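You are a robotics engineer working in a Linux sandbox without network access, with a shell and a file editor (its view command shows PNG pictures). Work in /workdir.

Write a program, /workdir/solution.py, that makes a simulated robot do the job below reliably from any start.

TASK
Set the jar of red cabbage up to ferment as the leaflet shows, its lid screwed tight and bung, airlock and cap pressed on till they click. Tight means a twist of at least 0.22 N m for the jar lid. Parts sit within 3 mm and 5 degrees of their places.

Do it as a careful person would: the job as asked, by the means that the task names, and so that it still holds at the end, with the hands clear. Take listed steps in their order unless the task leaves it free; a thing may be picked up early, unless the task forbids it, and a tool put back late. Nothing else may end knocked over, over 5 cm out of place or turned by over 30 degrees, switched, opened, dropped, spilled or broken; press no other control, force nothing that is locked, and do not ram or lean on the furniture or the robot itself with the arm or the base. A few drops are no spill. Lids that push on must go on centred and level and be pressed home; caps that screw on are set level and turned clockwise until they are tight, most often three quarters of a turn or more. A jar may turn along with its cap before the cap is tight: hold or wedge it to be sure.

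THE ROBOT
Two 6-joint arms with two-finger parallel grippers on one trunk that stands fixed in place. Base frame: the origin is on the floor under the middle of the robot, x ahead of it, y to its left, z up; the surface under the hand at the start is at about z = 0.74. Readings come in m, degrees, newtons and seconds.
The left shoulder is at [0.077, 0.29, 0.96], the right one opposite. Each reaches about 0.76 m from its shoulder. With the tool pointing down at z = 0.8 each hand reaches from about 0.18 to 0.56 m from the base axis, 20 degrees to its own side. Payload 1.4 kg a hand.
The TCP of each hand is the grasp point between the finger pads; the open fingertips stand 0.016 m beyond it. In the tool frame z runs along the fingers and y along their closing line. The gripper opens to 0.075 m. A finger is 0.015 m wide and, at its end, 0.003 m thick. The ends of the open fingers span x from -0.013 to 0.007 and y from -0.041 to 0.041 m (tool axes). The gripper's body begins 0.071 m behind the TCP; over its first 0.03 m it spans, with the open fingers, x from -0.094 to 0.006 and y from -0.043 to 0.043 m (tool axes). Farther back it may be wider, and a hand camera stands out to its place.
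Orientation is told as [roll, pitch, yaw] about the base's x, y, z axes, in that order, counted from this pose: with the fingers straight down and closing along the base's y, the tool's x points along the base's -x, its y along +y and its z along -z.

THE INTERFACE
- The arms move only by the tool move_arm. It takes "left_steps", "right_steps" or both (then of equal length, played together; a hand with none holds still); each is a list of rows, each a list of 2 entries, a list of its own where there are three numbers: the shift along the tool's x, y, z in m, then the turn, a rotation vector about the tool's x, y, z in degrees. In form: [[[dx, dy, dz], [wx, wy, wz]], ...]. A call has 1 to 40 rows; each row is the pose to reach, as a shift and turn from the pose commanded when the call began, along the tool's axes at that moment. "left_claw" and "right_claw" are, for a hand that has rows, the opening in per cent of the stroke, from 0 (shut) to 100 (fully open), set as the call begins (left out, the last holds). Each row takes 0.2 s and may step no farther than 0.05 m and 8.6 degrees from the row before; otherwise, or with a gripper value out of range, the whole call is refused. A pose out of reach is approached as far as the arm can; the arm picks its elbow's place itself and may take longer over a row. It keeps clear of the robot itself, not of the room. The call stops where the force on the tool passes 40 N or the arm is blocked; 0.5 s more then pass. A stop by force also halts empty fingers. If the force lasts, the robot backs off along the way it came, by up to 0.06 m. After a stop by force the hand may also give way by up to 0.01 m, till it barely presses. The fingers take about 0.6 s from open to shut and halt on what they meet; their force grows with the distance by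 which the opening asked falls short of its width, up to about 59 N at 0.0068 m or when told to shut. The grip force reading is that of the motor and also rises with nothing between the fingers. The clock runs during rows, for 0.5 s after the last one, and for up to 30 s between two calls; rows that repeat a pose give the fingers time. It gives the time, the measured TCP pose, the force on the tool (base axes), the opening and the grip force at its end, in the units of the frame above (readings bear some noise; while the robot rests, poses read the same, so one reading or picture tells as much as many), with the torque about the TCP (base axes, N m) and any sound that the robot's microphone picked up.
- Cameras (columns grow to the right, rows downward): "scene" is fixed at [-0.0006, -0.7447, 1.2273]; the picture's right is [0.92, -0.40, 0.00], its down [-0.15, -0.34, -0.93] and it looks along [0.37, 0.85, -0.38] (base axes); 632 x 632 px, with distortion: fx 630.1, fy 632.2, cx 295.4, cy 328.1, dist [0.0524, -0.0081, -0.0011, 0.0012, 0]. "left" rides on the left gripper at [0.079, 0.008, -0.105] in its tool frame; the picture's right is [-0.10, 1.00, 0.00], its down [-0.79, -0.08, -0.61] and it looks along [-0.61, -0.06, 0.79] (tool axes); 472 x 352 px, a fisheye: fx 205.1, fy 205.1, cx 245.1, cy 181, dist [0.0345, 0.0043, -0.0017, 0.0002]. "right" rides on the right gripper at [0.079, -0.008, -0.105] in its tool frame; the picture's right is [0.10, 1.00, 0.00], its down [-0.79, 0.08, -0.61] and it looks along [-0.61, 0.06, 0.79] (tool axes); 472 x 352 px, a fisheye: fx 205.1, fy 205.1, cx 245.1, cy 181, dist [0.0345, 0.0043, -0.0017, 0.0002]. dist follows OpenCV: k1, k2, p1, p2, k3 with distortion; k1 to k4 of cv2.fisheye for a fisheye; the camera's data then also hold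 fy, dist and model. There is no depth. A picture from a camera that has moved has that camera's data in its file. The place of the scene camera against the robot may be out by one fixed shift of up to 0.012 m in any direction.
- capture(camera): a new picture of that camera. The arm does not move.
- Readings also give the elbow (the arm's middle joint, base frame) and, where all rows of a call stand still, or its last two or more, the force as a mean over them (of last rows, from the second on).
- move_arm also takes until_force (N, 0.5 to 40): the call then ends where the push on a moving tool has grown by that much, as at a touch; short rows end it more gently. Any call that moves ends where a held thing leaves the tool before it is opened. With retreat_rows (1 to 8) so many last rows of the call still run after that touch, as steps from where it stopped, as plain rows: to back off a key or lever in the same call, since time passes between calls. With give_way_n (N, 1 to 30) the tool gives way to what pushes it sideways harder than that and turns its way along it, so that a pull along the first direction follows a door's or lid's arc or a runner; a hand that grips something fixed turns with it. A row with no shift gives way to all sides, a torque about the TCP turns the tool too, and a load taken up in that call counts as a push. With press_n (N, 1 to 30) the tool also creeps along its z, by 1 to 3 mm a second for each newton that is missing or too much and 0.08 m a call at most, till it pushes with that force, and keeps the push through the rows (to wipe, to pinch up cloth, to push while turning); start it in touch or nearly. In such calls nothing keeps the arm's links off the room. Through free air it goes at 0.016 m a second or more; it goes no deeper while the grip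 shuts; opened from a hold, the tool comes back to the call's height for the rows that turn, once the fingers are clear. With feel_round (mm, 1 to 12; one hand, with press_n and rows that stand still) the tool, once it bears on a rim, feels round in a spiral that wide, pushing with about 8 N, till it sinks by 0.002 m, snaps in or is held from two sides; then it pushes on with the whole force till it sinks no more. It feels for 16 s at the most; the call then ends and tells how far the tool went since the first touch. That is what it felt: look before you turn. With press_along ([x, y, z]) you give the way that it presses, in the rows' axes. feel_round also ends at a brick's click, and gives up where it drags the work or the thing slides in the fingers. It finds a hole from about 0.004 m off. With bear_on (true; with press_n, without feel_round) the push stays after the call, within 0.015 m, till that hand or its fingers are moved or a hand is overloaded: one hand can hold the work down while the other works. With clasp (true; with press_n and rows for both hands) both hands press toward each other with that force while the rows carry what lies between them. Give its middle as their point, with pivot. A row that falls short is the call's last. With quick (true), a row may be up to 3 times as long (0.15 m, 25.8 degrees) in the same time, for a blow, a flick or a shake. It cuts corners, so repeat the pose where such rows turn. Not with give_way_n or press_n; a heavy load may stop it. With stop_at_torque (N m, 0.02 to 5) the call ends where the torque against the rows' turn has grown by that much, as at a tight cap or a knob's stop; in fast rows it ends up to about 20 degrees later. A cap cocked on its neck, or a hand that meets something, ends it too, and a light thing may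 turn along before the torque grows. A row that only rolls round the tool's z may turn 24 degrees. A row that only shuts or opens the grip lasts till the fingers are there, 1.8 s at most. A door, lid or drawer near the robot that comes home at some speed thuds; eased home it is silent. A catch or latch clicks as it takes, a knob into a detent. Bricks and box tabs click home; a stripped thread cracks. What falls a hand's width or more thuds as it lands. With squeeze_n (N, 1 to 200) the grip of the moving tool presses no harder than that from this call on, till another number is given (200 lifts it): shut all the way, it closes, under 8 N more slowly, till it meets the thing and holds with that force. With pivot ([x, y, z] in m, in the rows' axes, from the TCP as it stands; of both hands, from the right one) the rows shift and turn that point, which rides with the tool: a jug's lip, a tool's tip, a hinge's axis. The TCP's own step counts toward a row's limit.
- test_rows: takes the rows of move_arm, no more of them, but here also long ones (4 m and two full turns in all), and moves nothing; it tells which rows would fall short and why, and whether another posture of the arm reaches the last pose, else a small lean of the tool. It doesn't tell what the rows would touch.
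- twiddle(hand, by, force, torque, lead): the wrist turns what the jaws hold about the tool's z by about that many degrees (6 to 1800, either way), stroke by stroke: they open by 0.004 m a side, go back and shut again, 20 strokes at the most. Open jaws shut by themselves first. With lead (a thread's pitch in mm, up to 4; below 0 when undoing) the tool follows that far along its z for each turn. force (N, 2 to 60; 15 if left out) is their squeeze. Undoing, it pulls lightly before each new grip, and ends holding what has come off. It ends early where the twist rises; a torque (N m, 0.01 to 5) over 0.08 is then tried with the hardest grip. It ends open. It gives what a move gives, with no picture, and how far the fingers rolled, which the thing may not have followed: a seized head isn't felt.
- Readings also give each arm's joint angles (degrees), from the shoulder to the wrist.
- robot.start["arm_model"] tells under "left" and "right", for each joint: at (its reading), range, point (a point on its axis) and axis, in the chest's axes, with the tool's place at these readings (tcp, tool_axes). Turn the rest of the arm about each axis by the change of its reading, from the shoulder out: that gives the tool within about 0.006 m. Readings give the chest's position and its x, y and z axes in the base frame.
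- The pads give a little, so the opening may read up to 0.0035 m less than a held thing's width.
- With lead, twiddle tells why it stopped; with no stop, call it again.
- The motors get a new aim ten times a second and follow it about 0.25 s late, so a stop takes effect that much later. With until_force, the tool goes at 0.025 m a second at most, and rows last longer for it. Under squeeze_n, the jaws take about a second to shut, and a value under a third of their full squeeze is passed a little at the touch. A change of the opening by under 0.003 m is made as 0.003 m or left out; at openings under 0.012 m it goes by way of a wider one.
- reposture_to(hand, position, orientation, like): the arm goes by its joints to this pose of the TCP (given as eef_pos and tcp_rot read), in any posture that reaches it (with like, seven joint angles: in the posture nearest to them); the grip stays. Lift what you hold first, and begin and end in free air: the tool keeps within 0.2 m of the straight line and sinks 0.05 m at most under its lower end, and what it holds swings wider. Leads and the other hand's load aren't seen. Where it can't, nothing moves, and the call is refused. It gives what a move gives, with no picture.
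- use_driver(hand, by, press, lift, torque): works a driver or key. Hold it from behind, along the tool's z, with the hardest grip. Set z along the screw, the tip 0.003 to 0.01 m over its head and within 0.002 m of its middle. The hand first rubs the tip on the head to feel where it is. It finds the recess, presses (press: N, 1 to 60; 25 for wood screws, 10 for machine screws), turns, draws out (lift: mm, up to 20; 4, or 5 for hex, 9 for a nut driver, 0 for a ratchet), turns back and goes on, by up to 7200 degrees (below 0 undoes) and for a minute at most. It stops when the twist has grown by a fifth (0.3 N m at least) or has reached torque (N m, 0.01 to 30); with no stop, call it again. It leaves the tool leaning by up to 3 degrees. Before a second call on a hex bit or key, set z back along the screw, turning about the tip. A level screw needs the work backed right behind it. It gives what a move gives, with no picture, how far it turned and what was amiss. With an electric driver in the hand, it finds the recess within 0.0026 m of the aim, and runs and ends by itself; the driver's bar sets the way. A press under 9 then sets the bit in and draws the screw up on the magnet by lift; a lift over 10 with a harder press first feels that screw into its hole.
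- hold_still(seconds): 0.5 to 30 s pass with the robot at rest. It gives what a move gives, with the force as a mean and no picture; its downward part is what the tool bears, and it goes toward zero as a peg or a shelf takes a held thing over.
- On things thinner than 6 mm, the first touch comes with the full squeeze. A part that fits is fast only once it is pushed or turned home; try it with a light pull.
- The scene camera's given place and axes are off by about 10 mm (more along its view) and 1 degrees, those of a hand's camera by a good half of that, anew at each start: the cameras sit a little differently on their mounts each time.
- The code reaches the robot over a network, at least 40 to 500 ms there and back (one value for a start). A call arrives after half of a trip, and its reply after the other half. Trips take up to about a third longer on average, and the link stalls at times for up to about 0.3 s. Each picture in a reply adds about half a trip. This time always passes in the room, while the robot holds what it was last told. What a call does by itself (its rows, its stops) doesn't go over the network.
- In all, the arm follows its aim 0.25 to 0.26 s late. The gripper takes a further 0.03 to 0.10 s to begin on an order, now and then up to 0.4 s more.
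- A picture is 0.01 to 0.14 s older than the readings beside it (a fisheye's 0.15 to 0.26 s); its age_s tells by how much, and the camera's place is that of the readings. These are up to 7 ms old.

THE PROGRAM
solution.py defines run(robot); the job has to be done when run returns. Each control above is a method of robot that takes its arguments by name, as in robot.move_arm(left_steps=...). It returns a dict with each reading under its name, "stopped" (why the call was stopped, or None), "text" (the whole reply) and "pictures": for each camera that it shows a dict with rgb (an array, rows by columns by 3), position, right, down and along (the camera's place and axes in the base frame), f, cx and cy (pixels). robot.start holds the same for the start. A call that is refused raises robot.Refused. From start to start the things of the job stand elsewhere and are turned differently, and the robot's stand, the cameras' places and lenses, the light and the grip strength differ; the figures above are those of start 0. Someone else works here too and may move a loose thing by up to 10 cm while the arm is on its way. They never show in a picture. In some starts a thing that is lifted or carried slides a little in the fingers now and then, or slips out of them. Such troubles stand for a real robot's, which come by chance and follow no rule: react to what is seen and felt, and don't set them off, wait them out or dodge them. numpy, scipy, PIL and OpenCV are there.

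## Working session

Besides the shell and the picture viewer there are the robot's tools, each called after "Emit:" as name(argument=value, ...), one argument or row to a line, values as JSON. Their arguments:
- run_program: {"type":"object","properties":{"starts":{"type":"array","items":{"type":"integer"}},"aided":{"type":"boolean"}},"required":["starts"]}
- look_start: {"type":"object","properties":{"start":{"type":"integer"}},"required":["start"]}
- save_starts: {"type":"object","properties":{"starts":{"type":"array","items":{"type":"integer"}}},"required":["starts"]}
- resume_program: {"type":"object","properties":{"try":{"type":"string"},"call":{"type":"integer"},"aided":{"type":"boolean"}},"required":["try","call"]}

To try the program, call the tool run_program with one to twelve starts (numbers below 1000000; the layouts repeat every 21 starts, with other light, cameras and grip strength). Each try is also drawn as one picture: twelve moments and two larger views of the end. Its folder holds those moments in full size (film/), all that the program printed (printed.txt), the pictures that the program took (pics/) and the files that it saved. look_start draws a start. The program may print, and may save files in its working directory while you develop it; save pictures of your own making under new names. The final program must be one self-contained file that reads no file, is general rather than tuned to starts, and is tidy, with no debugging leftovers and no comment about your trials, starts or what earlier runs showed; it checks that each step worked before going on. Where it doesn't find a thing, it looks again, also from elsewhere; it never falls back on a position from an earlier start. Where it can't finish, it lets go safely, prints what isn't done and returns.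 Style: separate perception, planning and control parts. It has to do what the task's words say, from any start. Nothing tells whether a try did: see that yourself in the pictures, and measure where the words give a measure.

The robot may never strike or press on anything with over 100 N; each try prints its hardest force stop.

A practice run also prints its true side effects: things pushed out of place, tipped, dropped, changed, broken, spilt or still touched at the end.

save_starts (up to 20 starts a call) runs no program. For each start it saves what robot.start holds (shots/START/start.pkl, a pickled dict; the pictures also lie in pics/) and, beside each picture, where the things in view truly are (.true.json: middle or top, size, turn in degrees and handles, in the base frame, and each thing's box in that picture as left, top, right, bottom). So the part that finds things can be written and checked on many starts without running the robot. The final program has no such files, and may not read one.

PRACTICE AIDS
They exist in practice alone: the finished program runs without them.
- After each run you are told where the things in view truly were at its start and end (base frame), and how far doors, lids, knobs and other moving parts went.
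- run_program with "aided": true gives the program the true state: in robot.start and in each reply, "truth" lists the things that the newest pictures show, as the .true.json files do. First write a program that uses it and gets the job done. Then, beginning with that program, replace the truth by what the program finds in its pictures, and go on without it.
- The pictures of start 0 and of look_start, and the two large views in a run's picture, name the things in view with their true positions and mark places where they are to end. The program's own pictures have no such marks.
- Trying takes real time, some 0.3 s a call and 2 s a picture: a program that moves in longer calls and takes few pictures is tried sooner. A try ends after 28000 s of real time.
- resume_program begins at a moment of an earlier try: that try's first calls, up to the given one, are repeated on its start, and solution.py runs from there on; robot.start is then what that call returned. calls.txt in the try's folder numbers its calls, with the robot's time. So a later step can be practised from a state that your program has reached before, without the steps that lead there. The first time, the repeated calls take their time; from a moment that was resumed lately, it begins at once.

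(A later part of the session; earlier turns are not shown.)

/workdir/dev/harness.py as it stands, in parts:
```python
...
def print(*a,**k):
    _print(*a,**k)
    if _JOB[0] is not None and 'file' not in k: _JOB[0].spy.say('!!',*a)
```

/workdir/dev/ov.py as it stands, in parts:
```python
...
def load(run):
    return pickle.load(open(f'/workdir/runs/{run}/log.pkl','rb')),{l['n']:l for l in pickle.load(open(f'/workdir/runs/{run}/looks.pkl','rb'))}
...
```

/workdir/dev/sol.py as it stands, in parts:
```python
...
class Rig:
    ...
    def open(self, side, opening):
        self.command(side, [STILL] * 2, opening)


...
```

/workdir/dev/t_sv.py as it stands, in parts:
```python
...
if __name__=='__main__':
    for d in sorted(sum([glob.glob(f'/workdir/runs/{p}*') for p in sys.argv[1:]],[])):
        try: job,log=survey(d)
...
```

```bash
cd /workdir && awk '/^#170/,/can.t be found/' runs/034_start48/trace.txt | cut -c1-230 | head -50; echo ------; awk '/===== weight 2/,/can.t be found/' runs/034_start62/trace.txt | cut -c1-230 | head -50
```

```text
#170 t246 move l n18 d[ 5.7 -1.1  5.2] {'left_claw': 93.33} -> p[547.4 195.2 803.2] F[-2.3  0.7 -0.2] M[-0.01, -0.01, 0.0] w69.4 g0  
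#171 capture left
   seen l.cab:26/87 l.jar:50/66 l.grid:26/58 l.w1:16/18 l.w2:116/150 l.lid:71/73 l.cap:79/79 l.airlock:62/70
#172 t248 move l n5 d[10.7 -1.9 26.6]  -> p[542.4 195.7 774.2] F[-0.3 -0.   0.7] M[-0.01, 0.0, -0.04] w69.4 g0  
#173 capture left
   seen l.cab:26/82 l.jar:66/72 l.grid:13/46 l.w2:130/165 l.lid:63/71 l.float:0/28 l.cap:83/83 l.airlock:56/67
#174 t250 move l n4 d[ 3.  -0.5 12.2]  -> p[542.4 195.9 761.6] F[0.6 0.1 0.2] M[0.0, -0.02, 0.0] w69.4 g0  
#175 t252 move l n3 d[0. 0. 0.] {'squeeze_n': 30, 'left_claw': 0.0} -> p[542.1 195.5 761.5] F[-0.9  0.6  0.9] M[0.02, 0.02, -0.04] w51.8 g28  
#176 t253 move l n6 d[ -8.    0.4 -36.5]  -> p[541.9 196.8 796.8] F[ 0.6 -0.2 -1.2] M[0.0, -0.02, 0.0] w51.8 g28  
#177 capture left
   seen l.cab:25/89 l.jar:55/70 l.grid:21/56 l.w1:16/18 l.w2:105/141 l.lid:74/76 l.cap:79/79 l.airlock:65/70
   held weight 2 true[ 22. 392.  42.] tilt0 est[ 25.2 394.6  41.9] tilt0.6 err[ 3.2  2.6 -0.1] inhand [ 1.3 -0.   8.3] sd [1.1 0.2 1.9]
-- put_down weight 2
#178 t257 move l n12 d[ 166.8 -179.4  -42.5]  -> p[319.3  82.8 800.4] F[ 0.9 -1.  -1.2] M[0.0, 0.01, -0.02] w51.8 g28  
#179 capture left
   seen l.w2:121/143 l.lid:22/34 l.bung:30/39 l.cap:22/22 l.airlock:56/59
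   held weight 2 true[-197.  283.   47.] tilt1 est[-195.2  285.2   47.3] tilt0.7 err[1.8 2.2 0.3] inhand [ 1.2 -0.   8.4] sd [1.  0.1 1.7]
#180 t259 move l n5 d[ 5.3  0.3 33.3]  -> p[320.5  82.1 768.2] F[-0.3 -0.  -0.4] M[-0.03, 0.0, 0.02] w51.8 g28  
#181 t260 move l n3 d[1.  0.3 6.5]  -> p[321.7  82.5 761.8] F[-0.6  0.1 -0.6] M[0.01, 0.02, 0.0] w51.8 g28  
#182 t261 move l n2 d[0. 0. 0.] {'left_claw': 80.0} -> p[321.5  82.5 761.3] F[ 0.4 -0.7 -0.1] M[0.0, 0.01, -0.02] w59.8 g0  {'heard': 'crash'}
#183 t263 move l n6 d[ -7.5   0.2 -36.4]  -> p[320.5  81.7 797.1] F[ 0.5  0.1 -0.7] M[0.0, 0.02, -0.01] w59.8 g0  
#184 capture left
   seen l.cab:12/20 l.jar:18/18 l.w2:0/152 l.lid:16/33 l.bung:13/39 l.cap:28/28 l.airlock:62/63
!! Fitting the weight 2: the weight 2 isn't where it was.
-- recover
#185 t264 move l n3 d[ 0.1 -0.7  0.5]  -> p[320.5  81.6 797.1] F[ 0.2  0.1 -0.7] M[-0.01, 0.0, -0.01] w59.8 g0  
#186 t266 move l n7 d[-10.6  -0.  -48.4]  -> p[320.9  81.6 846.2] F[ 0.4  0.2 -0.7] M[-0.02, -0.05, -0.01] w59.8 g0  
#187 t267 move r n3 d[ 0.5  0.7 -0.9]  -> p[ 222.8 -495.  1061.4] F[-0.  -0.4  0.3] M[0.01, 0.0, 0.02] w59.8 g0  
-- scan
#188 t270 move l n12 d[  24.5  -13.8 -214. ] {'left_claw': 100.0} -> p[ 255.8  115.6 1049.6] F[-0.1  0.3 -0.5] M[-0.01, 0.0, 0.02] w74.9 g0  
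#189 capture left
#190 t273 move l n9 d[-57.5  78.7  -5. ] {'left_claw': 100.0} -> p[ 352.3  110.2 1061.2] F[-0.5  0.7 -0.8] M[0.01, 0.03, 0.01] w74.9 g0  
#191 capture left
#192 t275 move l n10 d[ 29.6 203.2   2.8] {'left_claw': 100.0} -> p[ 389.8  311.8 1051.3] F[0.1 0.3 0. ] M[0.0, 0.01, -0.02] w74.9 g0  
#193 capture left
#194 t278 move l n12 d[105.3  51.6 -23.7] {'left_claw': 100.0} -> p[ 310.2  400.4 1050.6] F[1.3 0.7 1.2] M[0.02, -0.01, 0.01] w74.9 g0  
#195 capture left
#196 t281 move l n8 d[  9.6 127.6 -12.2]  -> p[ 222.8  495.  1061.5] F[0.3 1.  0.8] M[0.01, 0.0, 0.01] w74.9 g0  
#197 t285 move r n19 d[261.4 270.6 -59.3] {'right_claw': 100.0} -> p[ 256.7 -114.7 1050.6] F[-0.6 -0.3 -0.1] M[0.01, -0.02, 0.0] w74.9 g0  
#198 capture right
#199 t288 move r n9 d[-56.8 -78.7  -4.7] {'right_claw': 100.0} -> p[ 351.6 -107.7 1060. ] F[ 0.6 -0.   0.3] M[0.02, 0.02, -0.01] w74.9 g0  
#200 capture right
#201 t290 move r n10 d[  29.7 -204.5    2.4] {'right_claw': 100.0} -> p[ 389.7 -310.3 1049.4] F[ 0.4 -0.5  0.1] M[-0.02, -0.01, 0.03] w74.9 g0  
#202 capture right
#203 t293 move r n12 d[105.4 -52.4 -24.3] {'right_claw': 100.0} -> p[ 309.5 -400.9 1050.3] F[-0.4  0.1  0.1] M[0.0, -0.01, 0.0] w74.9 g0  
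#204 capture right
#205 t296 move r n8 d[   9.6 -127.2  -12.3]  -> p[ 224.8 -496.9 1059.1] F[ 0.  -0.6  0. ] M[0.0, -0.04, -0.02] w74.9 g0  
!! Fitting the weight 2: the weight 2 can't be found.
------
===== weight 2
-- grasp weight 2 right
#105 t188 move l n24 d[ 193.8  252.2 -431. ]  -> p[ 223.8  496.1 1056.5] F[-0.3  0.2 -0.7] M[0.02, -0.05, 0.04] w60.1 g0  
#106 t192 move r n21 d[-62.8 292.4 255.6] {'right_claw': 93.33} -> p[196.4 224.5 811.8] F[-1.6 -3.6  0.4] M[0.04, -0.03, 0.04] w69.8 g0  
#107 capture right
   seen r.cab:1/29 r.jar:33/67 r.w2:101/112 r.lid:69/140 r.bung:0/41
#108 t194 move r n5 d[-9.7  2.7 31.9]  -> p[190.4 233.  780.8] F[-1.2 -2.4  1.1] M[0.0, -0.01, 0.0] w69.8 g0  
#109 capture right
   seen r.jar:0/21 r.w2:64/104 r.lid:55/95 r.bung:26/45
#110 t197 move r n4 d[-5.8 -0.5 11.6]  -> p[187.5 233.9 767.4] F[ 0.7 -1.8  2.3] M[-0.09, 0.03, 0.09] w69.8 g0  
#111 t198 move r n3 d[ 0.   0.8 -0.2]  -> p[187.5 235.1 767.8] F[-1.5 -2.9  0.8] M[-0.04, -0.05, 0.0] w69.8 g0  
#112 t200 move r n3 d[0. 0. 0.] {'squeeze_n': 30, 'right_claw': 0.0} -> p[187.5 235.9 767.8] F[ 0.4 -1.1  1.2] M[0.02, 0.01, 0.01] w53.3 g31  
#113 t202 move r n6 d[ 23.    1.8 -29.8]  -> p[187.  237.5 795.8] F[ 0.6  1.8 -1.8] M[0.06, 0.04, 0.0] w53.3 g30  
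#114 capture right
   seen r.cab:0/19 r.jar:11/39 r.w2:96/114 r.lid:70/128 r.bung:21/50
   held weight 2 true[-197.  226.   35.] tilt1 est[-199.6  226.7   34.5] tilt0.7 err[-2.6  0.7 -0.5] inhand [ 1.4 -0.1  8.3] sd [1.3 0.2 1.9]
-- put_down weight 2
#115 t212 move r n34 d[-321.3 -424.2 -255.8]  -> p[ 321.3 -338.3  791. ] F[-0.8  0.1 -0.6] M[0.03, 0.0, -0.03] w53.3 g30  
#116 capture right
   seen r.cab:3/85 r.jar:52/85 r.w2:94/125 r.cap:14/16 r.airlock:36/48
   held weight 2 true[ -70. -340.   46.] tilt2 est[ -69.7 -341.7   47.1] tilt0.7 err[ 0.3 -1.7  1.1] inhand [ 1.3 -0.1  8.4] sd [1.1 0.2 1.7]
#117 t214 move r n5 d[-18.3   1.1  29.8]  -> p[ 318.2 -338.   756. ] F[-0.3 -0.  -0.2] M[0.01, 0.01, -0.02] w53.3 g31  
#118 t215 move r n3 d[-3.8  0.2  4.5]  -> p[ 319.8 -338.3  749.6] F[-1.6 -0.2  0.1] M[-0.03, -0.01, 0.01] w53.3 g30  
#119 t217 move r n2 d[0. 0. 0.] {'right_claw': 80.0} -> p[ 319.4 -338.   749.6] F[ 0.3 -0.3 -0.1] M[0.01, -0.02, 0.02] w60.1 g0  {'heard': 'crash'}
#120 t219 move r n6 d[ 19.8  -0.9 -31.3]  -> p[ 318.1 -338.2  785.9] F[ 0.5  0.2 -0.8] M[0.01, 0.01, 0.01] w60.1 g0  
#121 capture right
   seen r.cab:3/79 r.jar:55/86 r.w2:2/119 r.airlock:32/40
!! Fitting the weight 2: the weight 2 isn't where it was.
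-- recover
#122 t221 move l n3 d[0.4 0.3 1.5]  -> p[ 223.8  496.1 1057. ] F[ 0.1  0.  -0. ] M[-0.01, 0.01, -0.03] w60.1 g0  
#123 t222 move r n3 d[0.5 0.1 0.9]  -> p[ 316.7 -338.8  786.5] F[ 1.5 -0.1 -0.9] M[0.02, -0.01, 0.03] w60.1 g0  
#124 t224 move r n7 d[ 28.2  -1.7 -41.9]  -> p[ 316.9 -338.6  837.4] F[ 0.7 -0.1 -0.9] M[0.0, 0.0, 0.01] w60.1 g0  
-- scan
#125 t228 move r n15 d[ 225.9 -137.1 -115.8]  -> p[ 225.5 -495.1 1063. ] F[-0.4  0.3 -0.6] M[-0.01, 0.01, 0.0] w60.1 g0  
#126 t233 move l n19 d[ 264.5 -268.2  -62.2] {'left_claw': 100.0} -> p[ 253.5  115.8 1051. ] F[-0.6  0.2 -0.1] M[0.04, 0.02, -0.01] w74.9 g0  
#127 capture left
#128 t236 move l n9 d[-58.   79.7  -4.5] {'left_claw': 100.0} -> p[ 352.6  109.  1058.6] F[-1.5  1.1 -1.2] M[0.0, 0.0, 0.0] w74.9 g0  
#129 capture left
#130 t239 move l n10 d[ 29.6 203.7   1.9] {'left_claw': 100.0} -> p[ 390.1  309.1 1051. ] F[1.  0.4 0.4] M[0.02, -0.03, 0.01] w74.9 g0  
#131 capture left
#132 t242 move l n12 d[106.   52.6 -24. ] {'left_claw': 100.0} -> p[ 310.2  402.3 1050.5] F[1.  0.4 0.6] M[-0.01, 0.03, -0.01] w74.9 g0  
#133 capture left
#134 t245 move l n8 d[ 10.4 126.8 -12.7]  -> p[ 222.8  497.9 1061.6] F[0.3 0.7 0.4] M[0.01, 0.02, -0.01] w74.9 g0  
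#135 t250 move r n19 d[262.8 269.5 -59.9] {'right_claw': 100.0} -> p[ 255.8 -114.8 1048.5] F[-1.2 -0.7 -1.5] M[0.01, -0.02, 0.01] w74.9 g0  
#136 capture right
#137 t253 move r n9 d[-57.2 -79.   -5.4] {'right_claw': 100.0} -> p[ 355.2 -108.6 1060.2] F[-0.8 -0.7 -0.7] M[0.01, 0.02, 0.01] w74.9 g0  
#138 capture right
#139 t256 move r n10 d[  30.9 -203.5    2.2] {'right_claw': 100.0} -> p[ 393.5 -313.6 1052.9] F[ 1.8 -0.1  0.9] M[-0.01, 0.01, -0.01] w74.9 g0  
#140 capture right
#141 t260 move r n12 d[106.9 -50.2 -22.9] {'right_claw': 100.0} -> p[ 309.4 -400.6 1050.3] F[ 1.  -0.5  0.8] M[0.0, 0.0, -0.05] w74.9 g0  
```

```bash
cd /workdir && python3 - <<'EOF'
import pickle,numpy as np
for run,lo,hi in(('034_start48',168,200),('034_start62',95,135)):
    log=pickle.load(open(f'runs/{run}/log.pkl','rb'))
    for n in range(lo,hi):
        r=log[n][2]
        w=[(x['centre'],x['tilt']) for x in r.get('truth',[]) if x['name']=='pickle weight']
        if w or r.get('heard'): print(run,n,log[n][0],w,r.get('heard'))
EOF
```

```text
034_start48 168 move_arm [([0.519, -0.192, 0.852], 0), ([0.541, 0.2, 0.748], 0)] None
034_start48 169 move_arm [([0.519, -0.192, 0.852], 0), ([0.541, 0.2, 0.748], 0)] None
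034_start48 170 move_arm [([0.519, -0.192, 0.852], 0), ([0.541, 0.2, 0.748], 0)] None
034_start48 171 capture [([0.519, -0.192, 0.852], 0), ([0.541, 0.2, 0.748], 0)] None
034_start48 172 move_arm [([0.519, -0.192, 0.852], 0), ([0.541, 0.2, 0.748], 0)] None
034_start48 173 capture [([0.519, -0.192, 0.852], 0), ([0.541, 0.2, 0.748], 0)] None
034_start48 174 move_arm [([0.519, -0.192, 0.852], 0), ([0.541, 0.2, 0.748], 0)] None
034_start48 175 move_arm [([0.519, -0.192, 0.852], 0), ([0.541, 0.2, 0.748], 0)] None
034_start48 176 move_arm [([0.519, -0.192, 0.852], 0), ([0.54, 0.2, 0.782], 0)] None
034_start48 177 capture [([0.519, -0.192, 0.852], 0), ([0.54, 0.2, 0.782], 0)] None
034_start48 178 move_arm [([0.519, -0.192, 0.852], 0), ([0.321, 0.091, 0.787], 1)] None
034_start48 179 capture [([0.519, -0.192, 0.852], 0), ([0.321, 0.091, 0.787], 1)] None
034_start48 180 move_arm [([0.519, -0.192, 0.852], 0), ([0.323, 0.09, 0.755], 0)] None
034_start48 181 move_arm [([0.519, -0.192, 0.852], 0), ([0.324, 0.09, 0.748], 0)] None
034_start48 182 move_arm [([0.519, -0.192, 0.852], 0), ([-5.65, 11.85, -59.992], 0)] crash
034_start48 183 move_arm [([0.519, -0.192, 0.852], 0), ([-5.65, 11.85, -59.992], 0)] None
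034_start48 184 capture [([0.519, -0.192, 0.852], 0), ([-5.65, 11.85, -59.992], 0)] None
034_start48 185 move_arm [([0.519, -0.192, 0.852], 0), ([-5.65, 11.85, -59.992], 0)] None
034_start48 186 move_arm [([0.519, -0.192, 0.852], 0), ([-5.65, 11.85, -59.992], 0)] None
034_start48 187 move_arm [([0.519, -0.192, 0.852], 0), ([-5.65, 11.85, -59.992], 0)] None
034_start48 188 move_arm [([0.519, -0.192, 0.852], 0), ([-5.65, 11.85, -59.992], 0)] None
034_start48 189 capture [([0.519, -0.192, 0.852], 0), ([-5.65, 11.85, -59.992], 0)] None
034_start48 190 move_arm [([0.519, -0.192, 0.852], 0), ([-5.65, 11.85, -59.992], 0)] None
034_start48 191 capture [([0.519, -0.192, 0.852], 0), ([-5.65, 11.85, -59.992], 0)] None
034_start48 192 move_arm [([0.519, -0.192, 0.852], 0), ([-5.65, 11.85, -59.992], 0)] None
034_start48 193 capture [([0.519, -0.192, 0.852], 0), ([-5.65, 11.85, -59.992], 0)] None
034_start48 194 move_arm [([0.519, -0.192, 0.852], 0), ([-5.65, 11.85, -59.992], 0)] None
034_start48 195 capture [([0.519, -0.192, 0.852], 0), ([-5.65, 11.85, -59.992], 0)] None
034_start48 196 move_arm [([0.519, -0.192, 0.852], 0), ([-5.65, 11.85, -59.992], 0)] None
034_start48 197 move_arm [([0.519, -0.192, 0.852], 0), ([-5.65, 11.85, -59.992], 0)] None
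034_start48 198 capture [([0.519, -0.192, 0.852], 0), ([-5.65, 11.85, -59.992], 0)] None
034_start48 199 move_arm [([0.519, -0.192, 0.852], 0), ([-5.65, 11.85, -59.992], 0)] None
034_start62 95 move_arm [([0.392, 0.001, 0.873], 0), ([0.196, 0.227, 0.748], 0)] None
034_start62 96 move_arm [([0.392, 0.002, 0.873], 0), ([0.196, 0.227, 0.748], 0)] None
034_start62 97 move_arm [([0.391, 0.002, 0.873], 0), ([0.196, 0.227, 0.748], 0)] None
034_start62 98 move_arm [([0.391, 0.002, 0.873], 0), ([0.196, 0.227, 0.748], 0)] None
034_start62 99 capture [([0.391, 0.002, 0.873], 0), ([0.196, 0.227, 0.748], 0)] None
034_start62 100 capture [([0.391, 0.002, 0.873], 0), ([0.196, 0.227, 0.748], 0)] None
034_start62 101 move_arm [([0.395, -0.003, 0.852], 0), ([0.196, 0.227, 0.748], 0)] None
034_start62 102 move_arm [([0.395, -0.003, 0.852], 0), ([0.196, 0.227, 0.748], 0)] None
034_start62 103 capture [([0.395, -0.003, 0.852], 0), ([0.196, 0.227, 0.748], 0)] None
034_start62 104 capture [([0.395, -0.003, 0.852], 0), ([0.196, 0.227, 0.748], 0)] None
034_start62 105 move_arm [([0.395, -0.003, 0.852], 0), ([0.196, 0.227, 0.748], 0)] None
034_start62 106 move_arm [([0.395, -0.003, 0.852], 0), ([0.196, 0.227, 0.748], 0)] None
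034_start62 107 capture [([0.395, -0.003, 0.852], 0), ([0.196, 0.227, 0.748], 0)] None
034_start62 108 move_arm [([0.395, -0.003, 0.852], 0), ([0.196, 0.227, 0.748], 0)] None
034_start62 109 capture [([0.395, -0.003, 0.852], 0), ([0.196, 0.227, 0.748], 0)] None
034_start62 110 move_arm [([0.395, -0.003, 0.852], 0), ([0.196, 0.227, 0.748], 0)] None
034_start62 111 move_arm [([0.395, -0.003, 0.852], 0), ([0.196, 0.227, 0.748], 0)] None
034_start62 112 move_arm [([0.395, -0.003, 0.852], 0), ([0.195, 0.226, 0.748], 1)] None
034_start62 113 move_arm [([0.395, -0.003, 0.852], 0), ([0.194, 0.228, 0.775], 1)] None
034_start62 114 capture [([0.395, -0.003, 0.852], 0), ([0.194, 0.228, 0.775], 1)] None
034_start62 115 move_arm [([0.395, -0.003, 0.852], 0), ([0.321, -0.338, 0.786], 2)] None
034_start62 116 capture [([0.395, -0.003, 0.852], 0), ([0.321, -0.338, 0.786], 2)] None
034_start62 117 move_arm [([0.395, -0.003, 0.852], 0), ([0.318, -0.338, 0.751], 2)] None
034_start62 118 move_arm [([0.395, -0.003, 0.852], 0), ([0.32, -0.338, 0.745], 1)] None
034_start62 119 move_arm [([0.395, -0.003, 0.852], 0), ([-12.374, 4.104, -59.992], 1)] crash
034_start62 120 move_arm [([0.395, -0.003, 0.852], 0), ([-12.374, 4.104, -59.992], 1)] None
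034_start62 121 capture [([0.395, -0.003, 0.852], 0), ([-12.374, 4.104, -59.992], 1)] None
034_start62 122 move_arm [([0.395, -0.003, 0.852], 0), ([-12.374, 4.104, -59.992], 1)] None
034_start62 123 move_arm [([0.395, -0.003, 0.852], 0), ([-12.374, 4.104, -59.992], 1)] None
034_start62 124 move_arm [([0.395, -0.003, 0.852], 0), ([-12.374, 4.104, -59.992], 1)] None
034_start62 125 move_arm [([0.395, -0.003, 0.852], 0), ([-12.374, 4.104, -59.992], 1)] None
034_start62 126 move_arm [([0.395, -0.003, 0.852], 0), ([-12.374, 4.104, -59.992], 1)] None
034_start62 127 capture [([0.395, -0.003, 0.852], 0), ([-12.374, 4.104, -59.992], 1)] None
034_start62 128 move_arm [([0.395, -0.003, 0.852], 0), ([-12.374, 4.104, -59.992], 1)] None
034_start62 129 capture [([0.395, -0.003, 0.852], 0), ([-12.374, 4.104, -59.992], 1)] None
034_start62 130 move_arm [([0.395, -0.003, 0.852], 0), ([-12.374, 4.104, -59.992], 1)] None
034_start62 131 capture [([0.395, -0.003, 0.852], 0), ([-12.374, 4.104, -59.992], 1)] None
034_start62 132 move_arm [([0.395, -0.003, 0.852], 0), ([-12.374, 4.104, -59.992], 1)] None
034_start62 133 capture [([0.395, -0.003, 0.852], 0), ([-12.374, 4.104, -59.992], 1)] None
034_start62 134 move_arm [([0.395, -0.003, 0.852], 0), ([-12.374, 4.104, -59.992], 1)] None
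```

```bash
cd /workdir && ls runs/034_start48/pics | head -20; ls runs/034_start48/film; python3 - <<'EOF'
import cv2,pickle,numpy as np
ims=[]
for run,ns in(('034_start48',[179,184]),('034_start62',[116,121])):
    log=pickle.load(open(f'runs/{run}/log.pkl','rb'))
    row=[cv2.resize(log[0][2]['pictures']['scene']['rgb'][...,::-1],(480,480))]
    for n in ns:
        p=list(log[n][2]['pictures'].values())[0]['rgb'][...,::-1]
        row.append(cv2.resize(p,(644,480)))
    ims.append(np.hstack(row))
cv2.imwrite('pics/m.png',np.vstack(ims))
EOF
```

```text
000_left.json
000_left.png
000_right.json
000_right.png
000_scene.json
000_scene.png
004_left.json
004_left.png
006_left.json
006_left.png
009_left.json
009_left.png
011_left.json
011_left.png
014_left.json
014_left.png
018_right.json
018_right.png
020_right.json
020_right.png
00_0s.png
01_20s.png
02_53s.png
03_72s.png
04_89s.png
05_111s.png
06_145s.png
07_172s.png
08_204s.png
09_240s.png
10_301s.png
11_345s.png
```

View /workdir/pics/m.png

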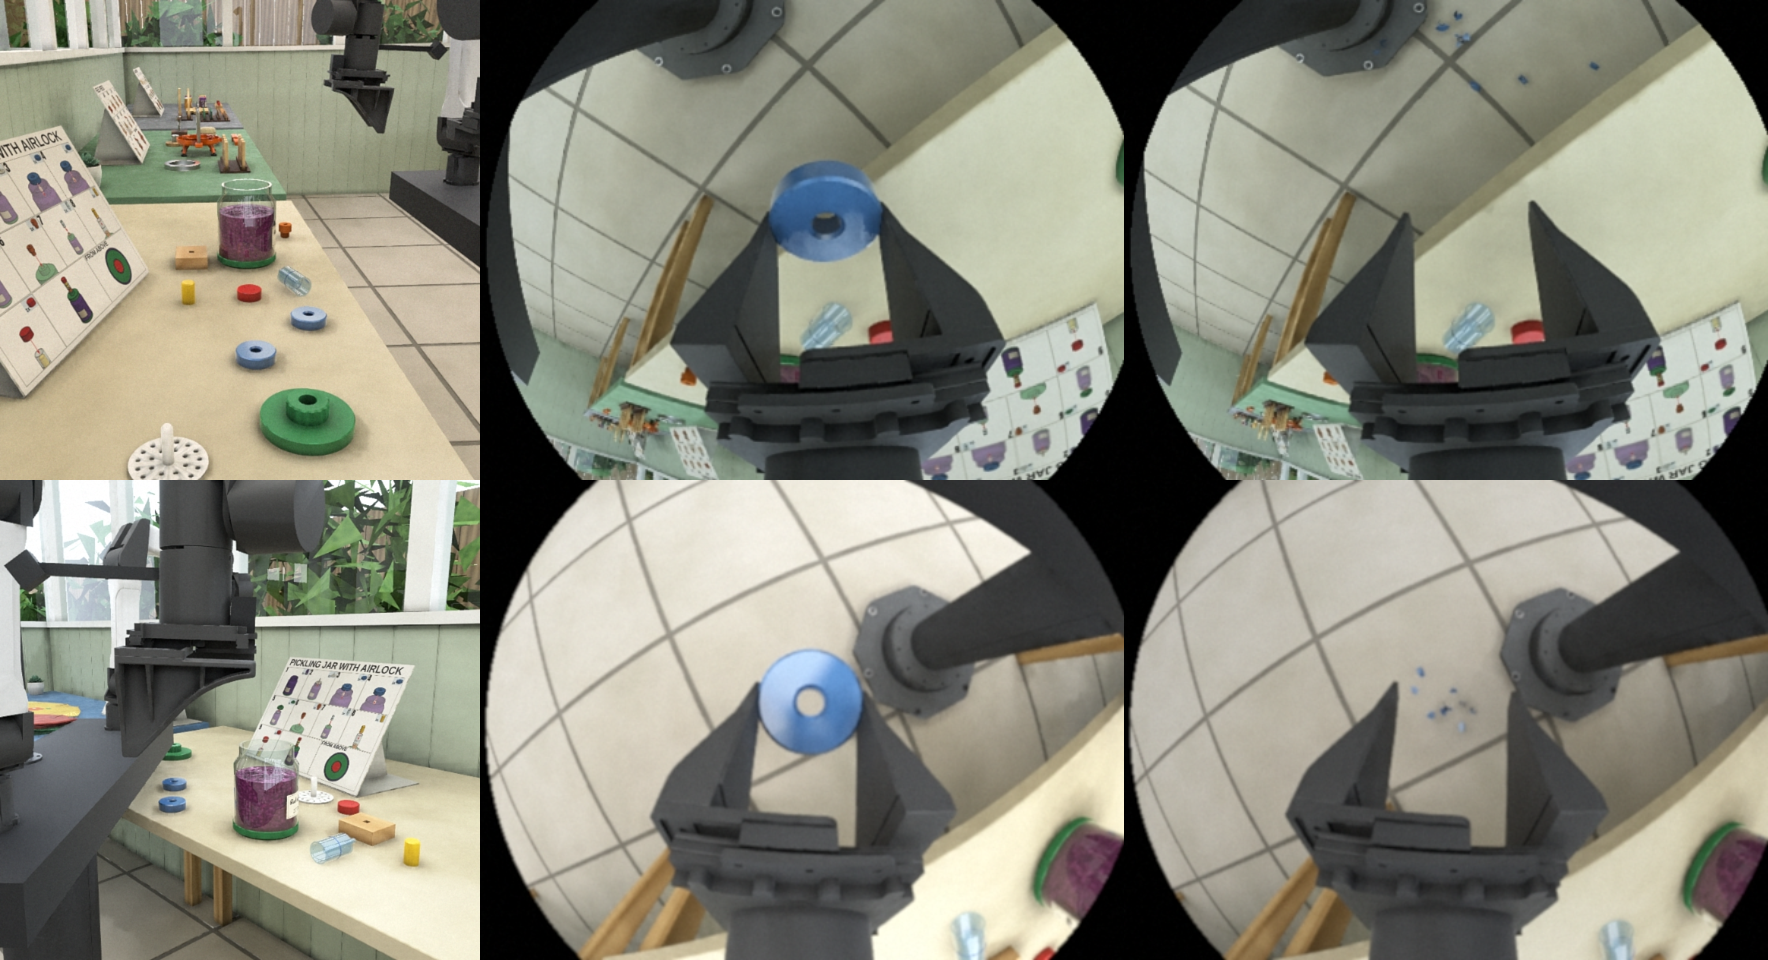

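```bash
cd /workdir && awk '/===== bung/,/GAVE UP/' runs/034_start57/trace.txt | cut -c1-200 | head -24; grep -B12 "checkpoint lid" runs/034_start57/trace.txt | cut -c1-200; echo; echo -----61; awk '/===== cap/,/didn.t click/' runs/034_start61/trace.txt | cut -c1-220 | head -90
```

```text
===== bung
-- grasp bung left
#259 t428 move r n27 d[ 198.5  280.  -508.2]  -> p[ 225.6 -497.8 1059.6] F[ 0.2 -0.8  0.6] M[0.01, 0.0, -0.01] w75.0 g0  
!! Fitting the bung: no clear way for the left arm.
-- recover
#260 t430 move l n3 d[-0.8  0.4 -0.1]  -> p[516.9 229.8 950.7] F[-1.7  0.4 -0.5] M[0.01, 0.02, 0.02] w61.8 g0  
#261 t432 move l n7 d[-27.   -8.1 -48.8]  -> p[516.7 228.7 991.3] F[1.9 0.  1.3] M[-0.02, 0.0, 0.0] w61.8 g0  
#262 t433 move r n3 d[-1.  -0.1  0.7]  -> p[ 224.9 -497.6 1058.2] F[ 1.  -0.7  0.6] M[0.0, -0.01, 0.0] w75.0 g0  
-- grasp bung left
!! Fitting the bung: no clear way for the left arm.
-- recover
#263 t435 move l n3 d[ 0.  -0.   0.1]  -> p[516.7 228.7 991.1] F[ 1.  -0.2  1. ] M[-0.03, 0.01, -0.01] w61.8 g0  
#264 t436 move l n7 d[-10.7   2.9 -39.1]  -> p[516.4 229.7 993.2] F[ 0.   0.  -0.2] M[-0.02, -0.01, 0.0] w61.8 g0  
#265 t437 move r n3 d[ 0.9 -0.5  1.2]  -> p[ 224.9 -497.5 1057.3] F[-0.2 -0.3  0.3] M[0.02, 0.04, 0.02] w75.0 g0  
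-- grasp bung left
!! Fitting the bung: no clear way for the left arm.
-- recover
#266 t440 move l n3 d[-0.   0.  -0.1]  -> p[516.4 229.7 993.3] F[ 0.2 -0.3  0.1] M[0.03, 0.0, -0.02] w61.8 g0  
#267 t440 move l n7 d[-10.    3.4 -38.8]  -> p[514.1 230.2 996.1] F[ 0.9 -1.   0.5] M[-0.01, 0.02, 0.0] w61.8 g0  
#268 t442 move r n3 d[0.2 0.2 0.9]  -> p[ 224.4 -498.5 1056. ] F[ 0.2 -0.4  1.1] M[-0.01, 0.03, -0.01] w75.0 g0  
-- grasp bung left
!! Fitting the bung: no clear way for the left arm.
-- recover
#269 t444 move l n3 d[-0.4 -0.7 -0.4]  -> p[515.2 228.6 996.5] F[-1.5  0.4 -0.5] M[0.04, 0.0, -0.04] w61.8 g0  
#250 t407 move l n3 d[0. 0. 0.] {'squeeze_n': 40, 'left_claw': 0.0} -> p[515.1 227.3 911.3] F[0.1 0.1 0.1] M[0.02, 0.03, -0.02] w43.8 g40  
#251 t409 move l n6 d[2.1 0.9 2.7]  -> p[515.2 227.8 909.7] F[ 1.2 -0.8  3.1] M[-0.06, -0.03, 0.31] w43.8 g40  
#252 t411 move l n6 d[7.4 2.7 6.2]  -> p[514.6 228.  908.3] F[ 0.1 -1.8 10.8] M[0.2, 0.04, 0.7] w43.8 g39  
#253 t412 move l n3 d[-9.7 -3.  -8.5]  -> p[515.7 227.3 910. ] F[-3.9  0.6  0. ] M[-0.16, -0.35, 0.06] w43.8 g39  
#254 t413 move l n2 d[0. 0. 0.] {'left_claw': 82.67} -> p[515.5 227.6 909.7] F[ 0.7 -0.1 -0.2] M[-0.02, 0.01, 0.02] w61.8 g0  
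#255 t415 move l n6 d[-11.8   1.8 -37.1]  -> p[515.7 229.2 949.6] F[-2.3  0.1 -0.6] M[0.02, -0.01, 0.02] w61.8 g0  
#256 t421 move r n28 d[250.8 554.   78.7] {'right_claw': 100.0} -> p[505.4  30.1 920.6] F[-0.8 -0.1 -0.4] M[-0.02, 0.04, 0.02] w75.0 g0  
#257 capture left
#258 capture right
   seen l.cab:4/101 l.jar:13/84 l.lid:126/134 l.bung:47/47 r.cab:21/149 r.jar:65/91 r.lid:145/182 r.bung:35/38 r.float:69/69 r.airlock:142/143
   check lid true[  0.   0. 155.] tilt0 est[ -0.2  -0.  154.2] tilt0.8 err[-0.2 -0.  -0.8] [('lid', np.int64(134), np.int64(126)), ('lid', np.int64(182), np.int64(145))]
===== lid true[  0.   0. 155.] tilt0 est[  0.    0.  154.8] tilt0.0 err[ 0.   0.  -0.2]
== checkpoint lid 258

-----61
===== cap
-- grasp cap left
#433 t632 move r n22 d[ 344.4  -67.9 -344.8]  -> p[ 225.2 -496.1 1061.4] F[-0.  -0.3  0.3] M[-0.04, 0.01, -0.02] w75.0 g0  
#434 t636 move l n17 d[ 169.6 -106.3  192.4] {'left_claw': 77.33} -> p[476.8 -37.  800.6] F[-1.   0.9  0.3] M[0.02, 0.0, -0.04] w58.3 g0  
#435 capture left
   seen l.cab:5/106 l.jar:72/96 l.lid:36/105 l.bung:19/27 l.cap:135/135 l.airlock:1/23
#436 t638 move l n5 d[13.6  2.9 20.7]  -> p[475.5 -34.5 774.5] F[ 0.3 -0.6  0.3] M[0.07, 0.02, 0.0] w58.3 g0  
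#437 capture left
   seen l.cab:10/117 l.jar:73/96 l.lid:4/59 l.cap:88/148
#438 t639 move l n4 d[ 5.9  0.5 11.6]  -> p[477.7 -35.3 762. ] F[-0.5  0.2  0.4] M[0.01, 0.05, 0.0] w58.3 g0  
#439 t642 move l n3 d[0. 0. 0.] {'squeeze_n': 20, 'left_claw': 0.0} -> p[477.9 -34.8 761. ] F[-0.4  0.3  0.4] M[0.02, 0.03, 0.0] w40.4 g19  
#440 t643 move l n6 d[-20.5  -2.  -29.8]  -> p[477. -34. 796.] F[ 0.5 -0.5 -0.6] M[0.0, -0.02, 0.04] w40.4 g19  
#441 capture left
   seen l.cab:8/125 l.jar:70/96 l.lid:33/102 l.bung:22/27 l.cap:70/124 l.airlock:8/19
   held cap true[ -30. -123.   43.] tilt0 est[ -27.1 -124.5   41.6] tilt0.5 err[ 2.9 -1.5 -1.4] inhand [ 0.6 -0.   7.1] sd [1.3 0.2 1.9]
-- bring cap
#442 t648 move l n17 d[-114.6  125.8 -263.2]  -> p[ 442.7  119.5 1067.2] F[ 1.1 -0.6  0.5] M[0.02, 0.0, 0.01] w40.4 g19  
#443 capture left
   seen l.cab:12/81 l.jar:5/57 l.lid:115/117 l.bung:16/22 l.cap:70/119 l.airlock:52/89
   held cap true[-65.  30. 315.] tilt0 est[-63.3  30.1 314.9] tilt0.2 err[ 1.7  0.1 -0.1] inhand [ 0.7 -0.1  7.1] sd [1.2 0.2 1.8]
#444 t650 move l n6 d[-34.5   0.3  73.2]  -> p[ 504.5   90.2 1027.8] F[-0.8  0.7 -0.8] M[-0.03, 0.0, -0.02] w40.4 g19  
#445 t655 move r n22 d[201.8 443.4 -68.2] {'right_claw': 100.0} -> p[ 426.9  -49.4 1075. ] F[-0.5  0.5  0.6] M[0.0, 0.02, -0.02] w75.0 g0  
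#446 capture left
#447 capture right
   seen l.cab:3/32 l.lid:105/108 l.bung:19/26 l.cap:72/119 l.airlock:46/113 r.cab:26/82 r.jar:7/47 r.lid:105/129 r.bung:15/22 r.cap:42/49 r.airlock:65/80
   held cap true[ -3.   1. 275.] tilt0 est[ -1.6   0.8 275.2] tilt0.2 err[ 1.4 -0.2  0.2] inhand [ 1.3 -0.   6.5] sd [0.5 0.1 0.8]
-- enter cap
#448 t657 move l n4 d[ 8.8  1.4 15.9]  -> p[ 507.7   88.8 1011.4] F[-0.1  0.2  0.4] M[0.03, 0.0, 0.03] w40.4 g19  
#449 capture left
#450 capture right
   seen l.cab:3/34 l.lid:107/110 l.bung:24/30 l.cap:71/119 l.airlock:27/90 r.cab:28/82 r.jar:7/47 r.lid:105/128 r.bung:16/22 r.cap:37/48 r.airlock:49/60
   held cap true[  0.  -1. 259.] tilt0 est[  1.4  -0.5 259. ] tilt0.3 err[ 1.4  0.5 -0. ] inhand [ 1.3 -0.   6.3] sd [0.4 0.1 0.6]
#451 t659 move l n6 d[6.3 0.8 9.1]  -> p[ 509.6   87.1 1004.2] F[-0.2  0.1  6.1] M[0.05, 0.13, 0.02] w40.4 g19  
#452 capture left
#453 capture right
   slid [0. 0. 0.] 3.9999999999999982
   seen l.cab:3/34 l.lid:106/110 l.bung:24/30 l.cap:71/120 l.airlock:27/84 r.cab:29/82 r.jar:7/47 r.lid:103/129 r.bung:16/23 r.cap:38/50 r.airlock:45/56
   held cap true[  3.  -2. 252.] tilt4 est[  3.   -1.8 252.9] tilt3.6 err[-0.   0.2  0.9] inhand [ 1.3 -0.1  5.7] sd [0.5 0.2 0.8]
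#454 t661 move l n3 d[ 0.7 -0.2 -0.1]  -> p[ 510.    87.1 1004.2] F[-0.6  0.7  5. ] M[0.05, 0.09, -0.02] w40.4 g18  
#455 t662 move l n3 d[3.6 0.5 1. ]  -> p[ 510.    87.  1003.8] F[-0.4  0.2  6.9] M[0.05, 0.06, 0.01] w40.4 g20  
#456 t663 move l n3 d[5.9 0.8 1.2]  -> p[ 510.2   87.5 1002.1] F[-2.   0.3  5.7] M[0.01, 0.1, 0.04] w40.4 g19  
#457 t664 move l n3 d[4.4 0.6 2.5]  -> p[511.   87.9 999. ] F[-0.1  0.2  8.8] M[0.05, 0.01, -0.01] w40.4 g19  
#458 t665 move l n3 d[4.8 0.6 2.1]  -> p[510.4  87.6 997.4] F[-0.7 -0.2  9.8] M[0.07, 0.08, 0.03] w40.4 g19  
#459 t667 move l n4 d[-19.7  -2.7  -4.8]  -> p[ 511.9   86.4 1000. ] F[-1.5  1.2  0.5] M[0.06, 0.02, -0.05] w40.4 g19  
#460 capture left
#461 capture right
   slid [-1.4  0.  -1.1] 9.99999999999999
   seen l.cab:3/34 l.lid:105/111 l.bung:23/31 l.cap:99/106 l.airlock:31/88 r.cab:20/81 r.jar:5/46 r.lid:102/129 r.bung:15/23 r.cap:35/45 r.airlock:44/55
   held cap true[  4.  -2. 249.] tilt20 est[  4.7  -2.3 249.2] tilt19.4 err[ 0.7 -0.3  0.2] inhand [-0.1 -0.1  5.7] sd [0.6 0.2 0.8]
-- press_home cap
#462 t668 move l n3 d[0. 0. 0.] {'squeeze_n': 40, 'left_claw': 0.0} -> p[511.9  86.4 999.8] F[-0.1  0.5  2.4] M[0.02, 0.06, 0.01] w40.0 g40  
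#463 t669 move l n3 d[2.5 0.8 1.9]  -> p[512.1  86.5 999.3] F[-2.7  1.2  4.5] M[0.01, 0.06, 0.0] w40.0 g40  
#464 t671 move l n3 d[4.2 0.6 0.6]  -> p[512.1  87.1 999. ] F[-0.5  0.   7.1] M[0.1, 0.06, 0.03] w40.0 g39  
#465 t672 move l n3 d[6.4 0.9 0.8]  -> p[511.7  86.7 998.4] F[-1.3  0.6  8.3] M[0.01, 0.04, -0.01] w40.0 g39  
#466 t673 move l n3 d[6.3 0.8 0.8]  -> p[511.3  87.  997.9] F[ 0.3 -0.  11.4] M[0.08, 0.06, 0.04] w40.0 g39  
#467 t674 move l n3 d[5.3 0.6 0.7]  -> p[511.3  87.9 997. ] F[-1.3  0.2 10.3] M[0.07, 0.06, 0.04] w40.0 g40  
#468 t675 move l n3 d[4.5 0.6 2.2]  -> p[511.3  88.7 995.4] F[-1.4  0.2 14.1] M[0.1, 0.09, 0.0] w40.0 g38  
#469 t676 move l n3 d[6.1 0.8 0.9]  -> p[510.4  89.  993.8] F[-1.4  0.4 15.1] M[0.07, 0.08, 0.04] w40.0 g39  
#470 t678 move l n3 d[4.9 0.6 1.9]  -> p[510.1  89.4 993. ] F[-0.8  0.4 18.5] M[0.11, 0.07, 0.01] w40.0 g39  
#471 t679 move l n3 d[5.8 0.7 0.6]  -> p[509.6  89.  992.3] F[-1.9  0.6 18.8] M[0.08, 0.04, 0.05] w40.0 g40  
#472 t680 move l n3 d[5.2 0.6 1.6]  -> p[509.2  90.4 990.2] F[-1.1 -0.1 20.2] M[0.09, 0.05, 0.07] w40.0 g39  
#473 t681 move l n3 d[ 3.4 -0.1  2.2]  -> p[509.4  90.5 988.1] F[-1.9  0.1 22.2] M[0.07, 0.03, 0.09] w40.0 g39  
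#474 t682 move l n3 d[4.3 0.1 1.9]  -> p[509.2  90.4 985.6] F[-1.3 -0.5 22.6] M[0.07, 0.0, 0.05] w40.0 g39  
#475 t684 move l n3 d[ 2.  -0.7  2.9]  -> p[509.4  89.7 983.8] F[-1.9  0.7 24.8] M[0.05, 0.03, 0.02] w40.0 g40  
#476 t685 move l n3 d[4.9 0.5 1.6]  -> p[509.3  89.4 983. ] F[-1.2  0.3 26.3] M[0.13, 0.02, 0.06] w40.0 g39  
#477 t686 move l n3 d[3.6 0.2 1.5]  -> p[509.4  89.5 982.4] F[-1.1  0.6 28. ] M[0.05, -0.05, 0.07] w40.0 g39  
#478 t687 move l n3 d[3.5 0.4 1.4]  -> p[510.   89.8 981.4] F[-1.4  0.6 29.6] M[0.08, -0.02, 0.07] w40.0 g39  
#479 t688 move l n3 d[3.3 0.3 1.6]  -> p[510.3  90.1 980.6] F[-2.8  0.6 31.7] M[0.05, -0.05, 0.07] w40.0 g39  
#480 t690 move l n6 d[-73.   -7.1 -35.6]  -> p[513.6  85.5 997.6] F[0.4 0.4 0.4] M[-0.01, -0.05, 0.0] w40.0 g39  
#481 t691 move l n2 d[0. 0. 0.] {'left_claw': 64.0} -> p[511.3  85.3 995.5] F[ 0.4  0.1 -0.2] M[0.04, -0.02, 0.01] w48.0 g0  
#482 t693 move l n6 d[-22.   -3.8 -29.1]  -> p[ 510.8   85.5 1034.2] F[-1.8  0.8 -1.2] M[-0.03, -0.03, -0.02] w48.0 g0  
-- press_again cap
-- grasp cap left
#483 t698 move r n22 d[ 343.7  -67.5 -344.3]  -> p[ 225.6 -495.1 1061.6] F[ 0.3 -0.7  0.4] M[0.04, 0.03, -0.01] w75.0 g0  
#484 t700 move l n6 d[ 0.9  1.1 -6. ] {'left_claw': 77.33} -> p[ 509.3   87.6 1038. ] F[-2.3  0.8 -1.3] M[0.0, -0.04, -0.07] w58.0 g0  
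#485 capture left
   seen l.cab:3/37 l.jar:0/19 l.lid:101/104 l.bung:11/24 l.cap:37/132 l.airlock:11/56
#486 t702 move l n5 d[14.6  3.6 21.4]  -> p[ 506.1   89.8 1010.2] F[ 2.2 -1.1  0.6] M[0.01, -0.02, -0.03] w58.0 g0  
#487 capture left
   seen l.cab:3/57 l.jar:0/41 l.lid:107/107 l.bung:20/27 l.cap:78/147 l.airlock:12/63
#488 t703 move l n3 d[ 4.8  1.  10. ]  -> p[507.7  89.6 998.7] F[ 2.5 -1.2  1.2] M[-0.02, 0.01, -0.01] w58.0 g0  
#489 t705 move l n3 d[0. 0. 0.] {'squeeze_n': 20, 'left_claw': 0.0} -> p[ 508.1   89.6 1000. ] F[ 0.5 -0.4  0.3] M[-0.03, 0.05, 0.02] w41.3 g20  
-- press_home cap
#490 t706 move l n3 d[0. 0. 0.] {'squeeze_n': 40, 'left_claw': 0.0} -> p[ 508.4   89.3 1000.3] F[0.2 0.2 0. ] M[0.02, 0.0, 0.0] w40.5 g37  
#491 t707 move l n3 d[2.3 0.6 1.1]  -> p[508.6  89.9 999.7] F[-1.   0.1  0.5] M[0.02, -0.01, -0.01] w40.5 g37  
#492 t709 move l n3 d[3.3 0.7 1.4]  -> p[508.5  90.  999.2] F[-2.1  0.4  1.5] M[0.05, -0.04, 0.01] w40.5 g37  
#493 t710 move l n3 d[4.4 1.  1.6]  -> p[508.7  90.6 998.6] F[ 0.6 -1.   7.7] M[0.05, -0.04, 0.0] w40.5 g37  
#494 t711 move l n3 d[4.1 0.5 0.9]  -> p[508.6  90.1 998.1] F[-2.8  0.6  6. ] M[0.01, -0.07, -0.02] w40.5 g37  
#495 t712 move l n3 d[6.3 0.5 1.5]  -> p[508.6  90.7 997.2] F[-1.5 -0.   9.3] M[0.13, -0.14, -0.01] w40.5 g38  
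#496 t713 move l n3 d[4.8 1.1 1.2]  -> p[507.7  90.1 996.6] F[-0.1 -0.  13.5] M[0.04, -0.13, -0.04] w40.5 g37  
```

```bash
cd /workdir && cat > dev/ent.py <<'EOF'
"""ent.py part prefix... : the lowering tries of a part"""
import sys,glob,re
part=sys.argv[1]
for d in sorted(sum([glob.glob(f'/workdir/runs/{p}*') for p in sys.argv[2:]],[])):
    try: L=open(d+'/trace.txt').read().split('\n')
    except Exception: continue
    on=False;out=[]
    for l in L:
        if l.startswith('-- enter '+part): on=True;out.append('|');continue
        if on and (l.startswith('--') or l.startswith('!!') or l.startswith('==')): on=False
        if not on: continue
        m=re.match(r'#(\d+) t\d+ move . n\d+ .*F\[(.*?)\]',l)
        if m: F=m.group(2).split();lastF=float(F[2]);n=m.group(1)
        m=re.match(r'   held .* true\[(.*?)\] tilt(\d+) est\[(.*?)\] tilt([\d.]+)',l)
        if m:
            t=[int(float(x)) for x in m.group(1).split()];e=[float(x) for x in m.group(3).split()]
            out.append('%d,%d,%d/%s(%.1f,%.1f)F%.0f'%(*t,m.group(2),e[0],e[1],lastF))
    if out: print(d.split('/')[-1].replace('start',''),' '.join(out)[:400])
EOF
python3 dev/ent.py cap 02 03
```

```text
021_1 | -1,0,254/1(0.6,-0.2)F1 -1,-1,247/1(1.6,-0.6)F1
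022_12 | 0,0,258/0(1.3,0.5)F0 1,0,248/0(2.6,-0.2)F1
022_3 | 1,-1,256/0(1.7,-1.2)F0 1,0,257/1(1.9,-0.2)F0 0,0,256/1(1.3,0.1)F0 0,0,247/1(0.7,-0.4)F1
025_5 | 0,0,256/0(0.8,0.4)F-1 0,0,248/1(1.0,0.4)F0
025_6 | -1,-1,257/0(0.8,0.1)F-1 -1,-1,248/0(1.0,0.2)F1
025_7 | 0,0,258/1(2.3,-0.2)F-1 -1,0,256/0(1.8,0.0)F-0 -1,0,247/0(1.4,0.3)F1
026_17 | 1,1,256/0(1.9,1.0)F-1 0,0,254/0(0.9,0.0)F1 1,0,246/0(1.3,0.3)F1
026_8 | 1,1,256/0(2.1,1.5)F-1 1,1,256/0(1.8,1.2)F0 0,1,256/0(1.3,0.3)F-0 0,1,248/0(0.8,0.4)F0
028_0 | 0,0,258/1(1.6,-0.7)F-1 0,0,257/0(1.9,-0.6)F-1 0,0,256/1(1.9,-0.1)F-1 0,0,243/1(1.0,-0.5)F1
028_10 | 1,0,256/0(0.8,-0.0)F-0 1,-1,244/0(0.6,-0.4)F1
028_11 | 0,-1,258/0(1.2,-0.8)F1 0,-1,257/0(1.6,-0.2)F0 0,-1,256/0(1.7,-0.0)F0 3,-1,251/8(3.8,-0.9)F3 1,-1,247/15(2.7,-0.8)F1
028_13 | 0,1,256/0(1.3,1.0)F1 -1,1,248/1(0.6,1.1)F1
028_14 | 1,1,254/1(2.1,-0.0)F1 2,0,256/1(2.4,-0.6)F1 1,-1,257/1(2.0,-1.4)F0 1,0,257/0(2.4,-0.4)F-0 2,0,257/0(2.3,-0.6)F-0 1,0,251/1(2.2,-0.0)F4 0,1,242/2(1.3,-0.0)F-0
030_9 | 1,-1,258/0(1.9,-0.3)F-1 2,-1,250/10(3.3,-0.9)F3
031_9 | 1,0,257/0(2.2,-0.5)F0 1,-1,254/0(1.9,-1.0)F1 1,-1,256/0(2.0,-0.6)F-0 0,0,247/0(1.5,-0.5)F1
033_0 | 0,0,257/2(2.1,0.0)F1 0,0,254/1(1.9,-0.1)F1 0,0,246/1(1.8,-0.1)F1
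034_43 | 2,0,257/1(1.7,0.3)F-1 1,0,255/0(0.8,-0.2)F0 1,-1,246/0(0.5,-0.3)F1
034_44 | 2,-1,257/1(2.0,-1.4)F0 1,-2,254/1(1.2,-2.0)F0 1,-1,257/1(1.8,-0.3)F-1 5,-2,253/2(5.2,-2.3)F3 6,-3,247/36(6.8,-2.6)F1 | 1,-2,255/1(1.9,-1.5)F1 1,-2,259/0(1.9,-1.3)F-1 1,-1,256/1(2.4,-0.5)F0 3,-1,253/2(3.4,-0.9)F6 3,-1,251/9(3.4,-1.2)F1 0,1,254/3(0.8,0.7)F-1 0,0,256/1(0.9,0.3)F-0 0,0,256/1(1.0,0.2)F1 0,0,258/1(1.0,0.3)F-0 0,0,248/1(1.2,-0.1)F0
034_46 | 0,-2,256/0(0.5,-2.0)F-0 0,-1,257/0(0.8,-1.5)F-0 -1,0,256/0(0.0,-0.3)F-0 -1,0,247/0(0.0,-0.3)F1
034_47 | 1,1,257/0(2.4,0.8)F0 1,-1,257/0(1.6,-1.2)F0 0,0,247/1(1.3,-0.5)F-0
034_52 | 1,2,255/0(1.3,1.7)F0 0,1,256/0(0.6,1.3)F0 -1,0,246/0(0.0,0.3)F1
034_54 | 2,1,256/1(2.3,1.8)F1 1,-1,257/0(2.2,-0.3)F-0 1,-1,258/0(1.6,-0.4)F-1 1,-1,256/1(1.9,-0.1)F-0 1,0,247/1(1.3,-0.0)F1
034_58 | 0,-1,257/1(1.1,-0.5)F-0 0,-1,246/1(0.8,-0.4)F-0
034_60 | 2,-1,254/1(2.4,-1.0)F1 2,0,255/0(1.9,0.3)F1 1,1,245/0(1.5,1.4)F0
034_61 | 0,-1,259/0(1.4,-0.5)F0 3,-2,252/4(3.0,-1.8)F6 4,-2,249/20(4.7,-2.3)F0
```

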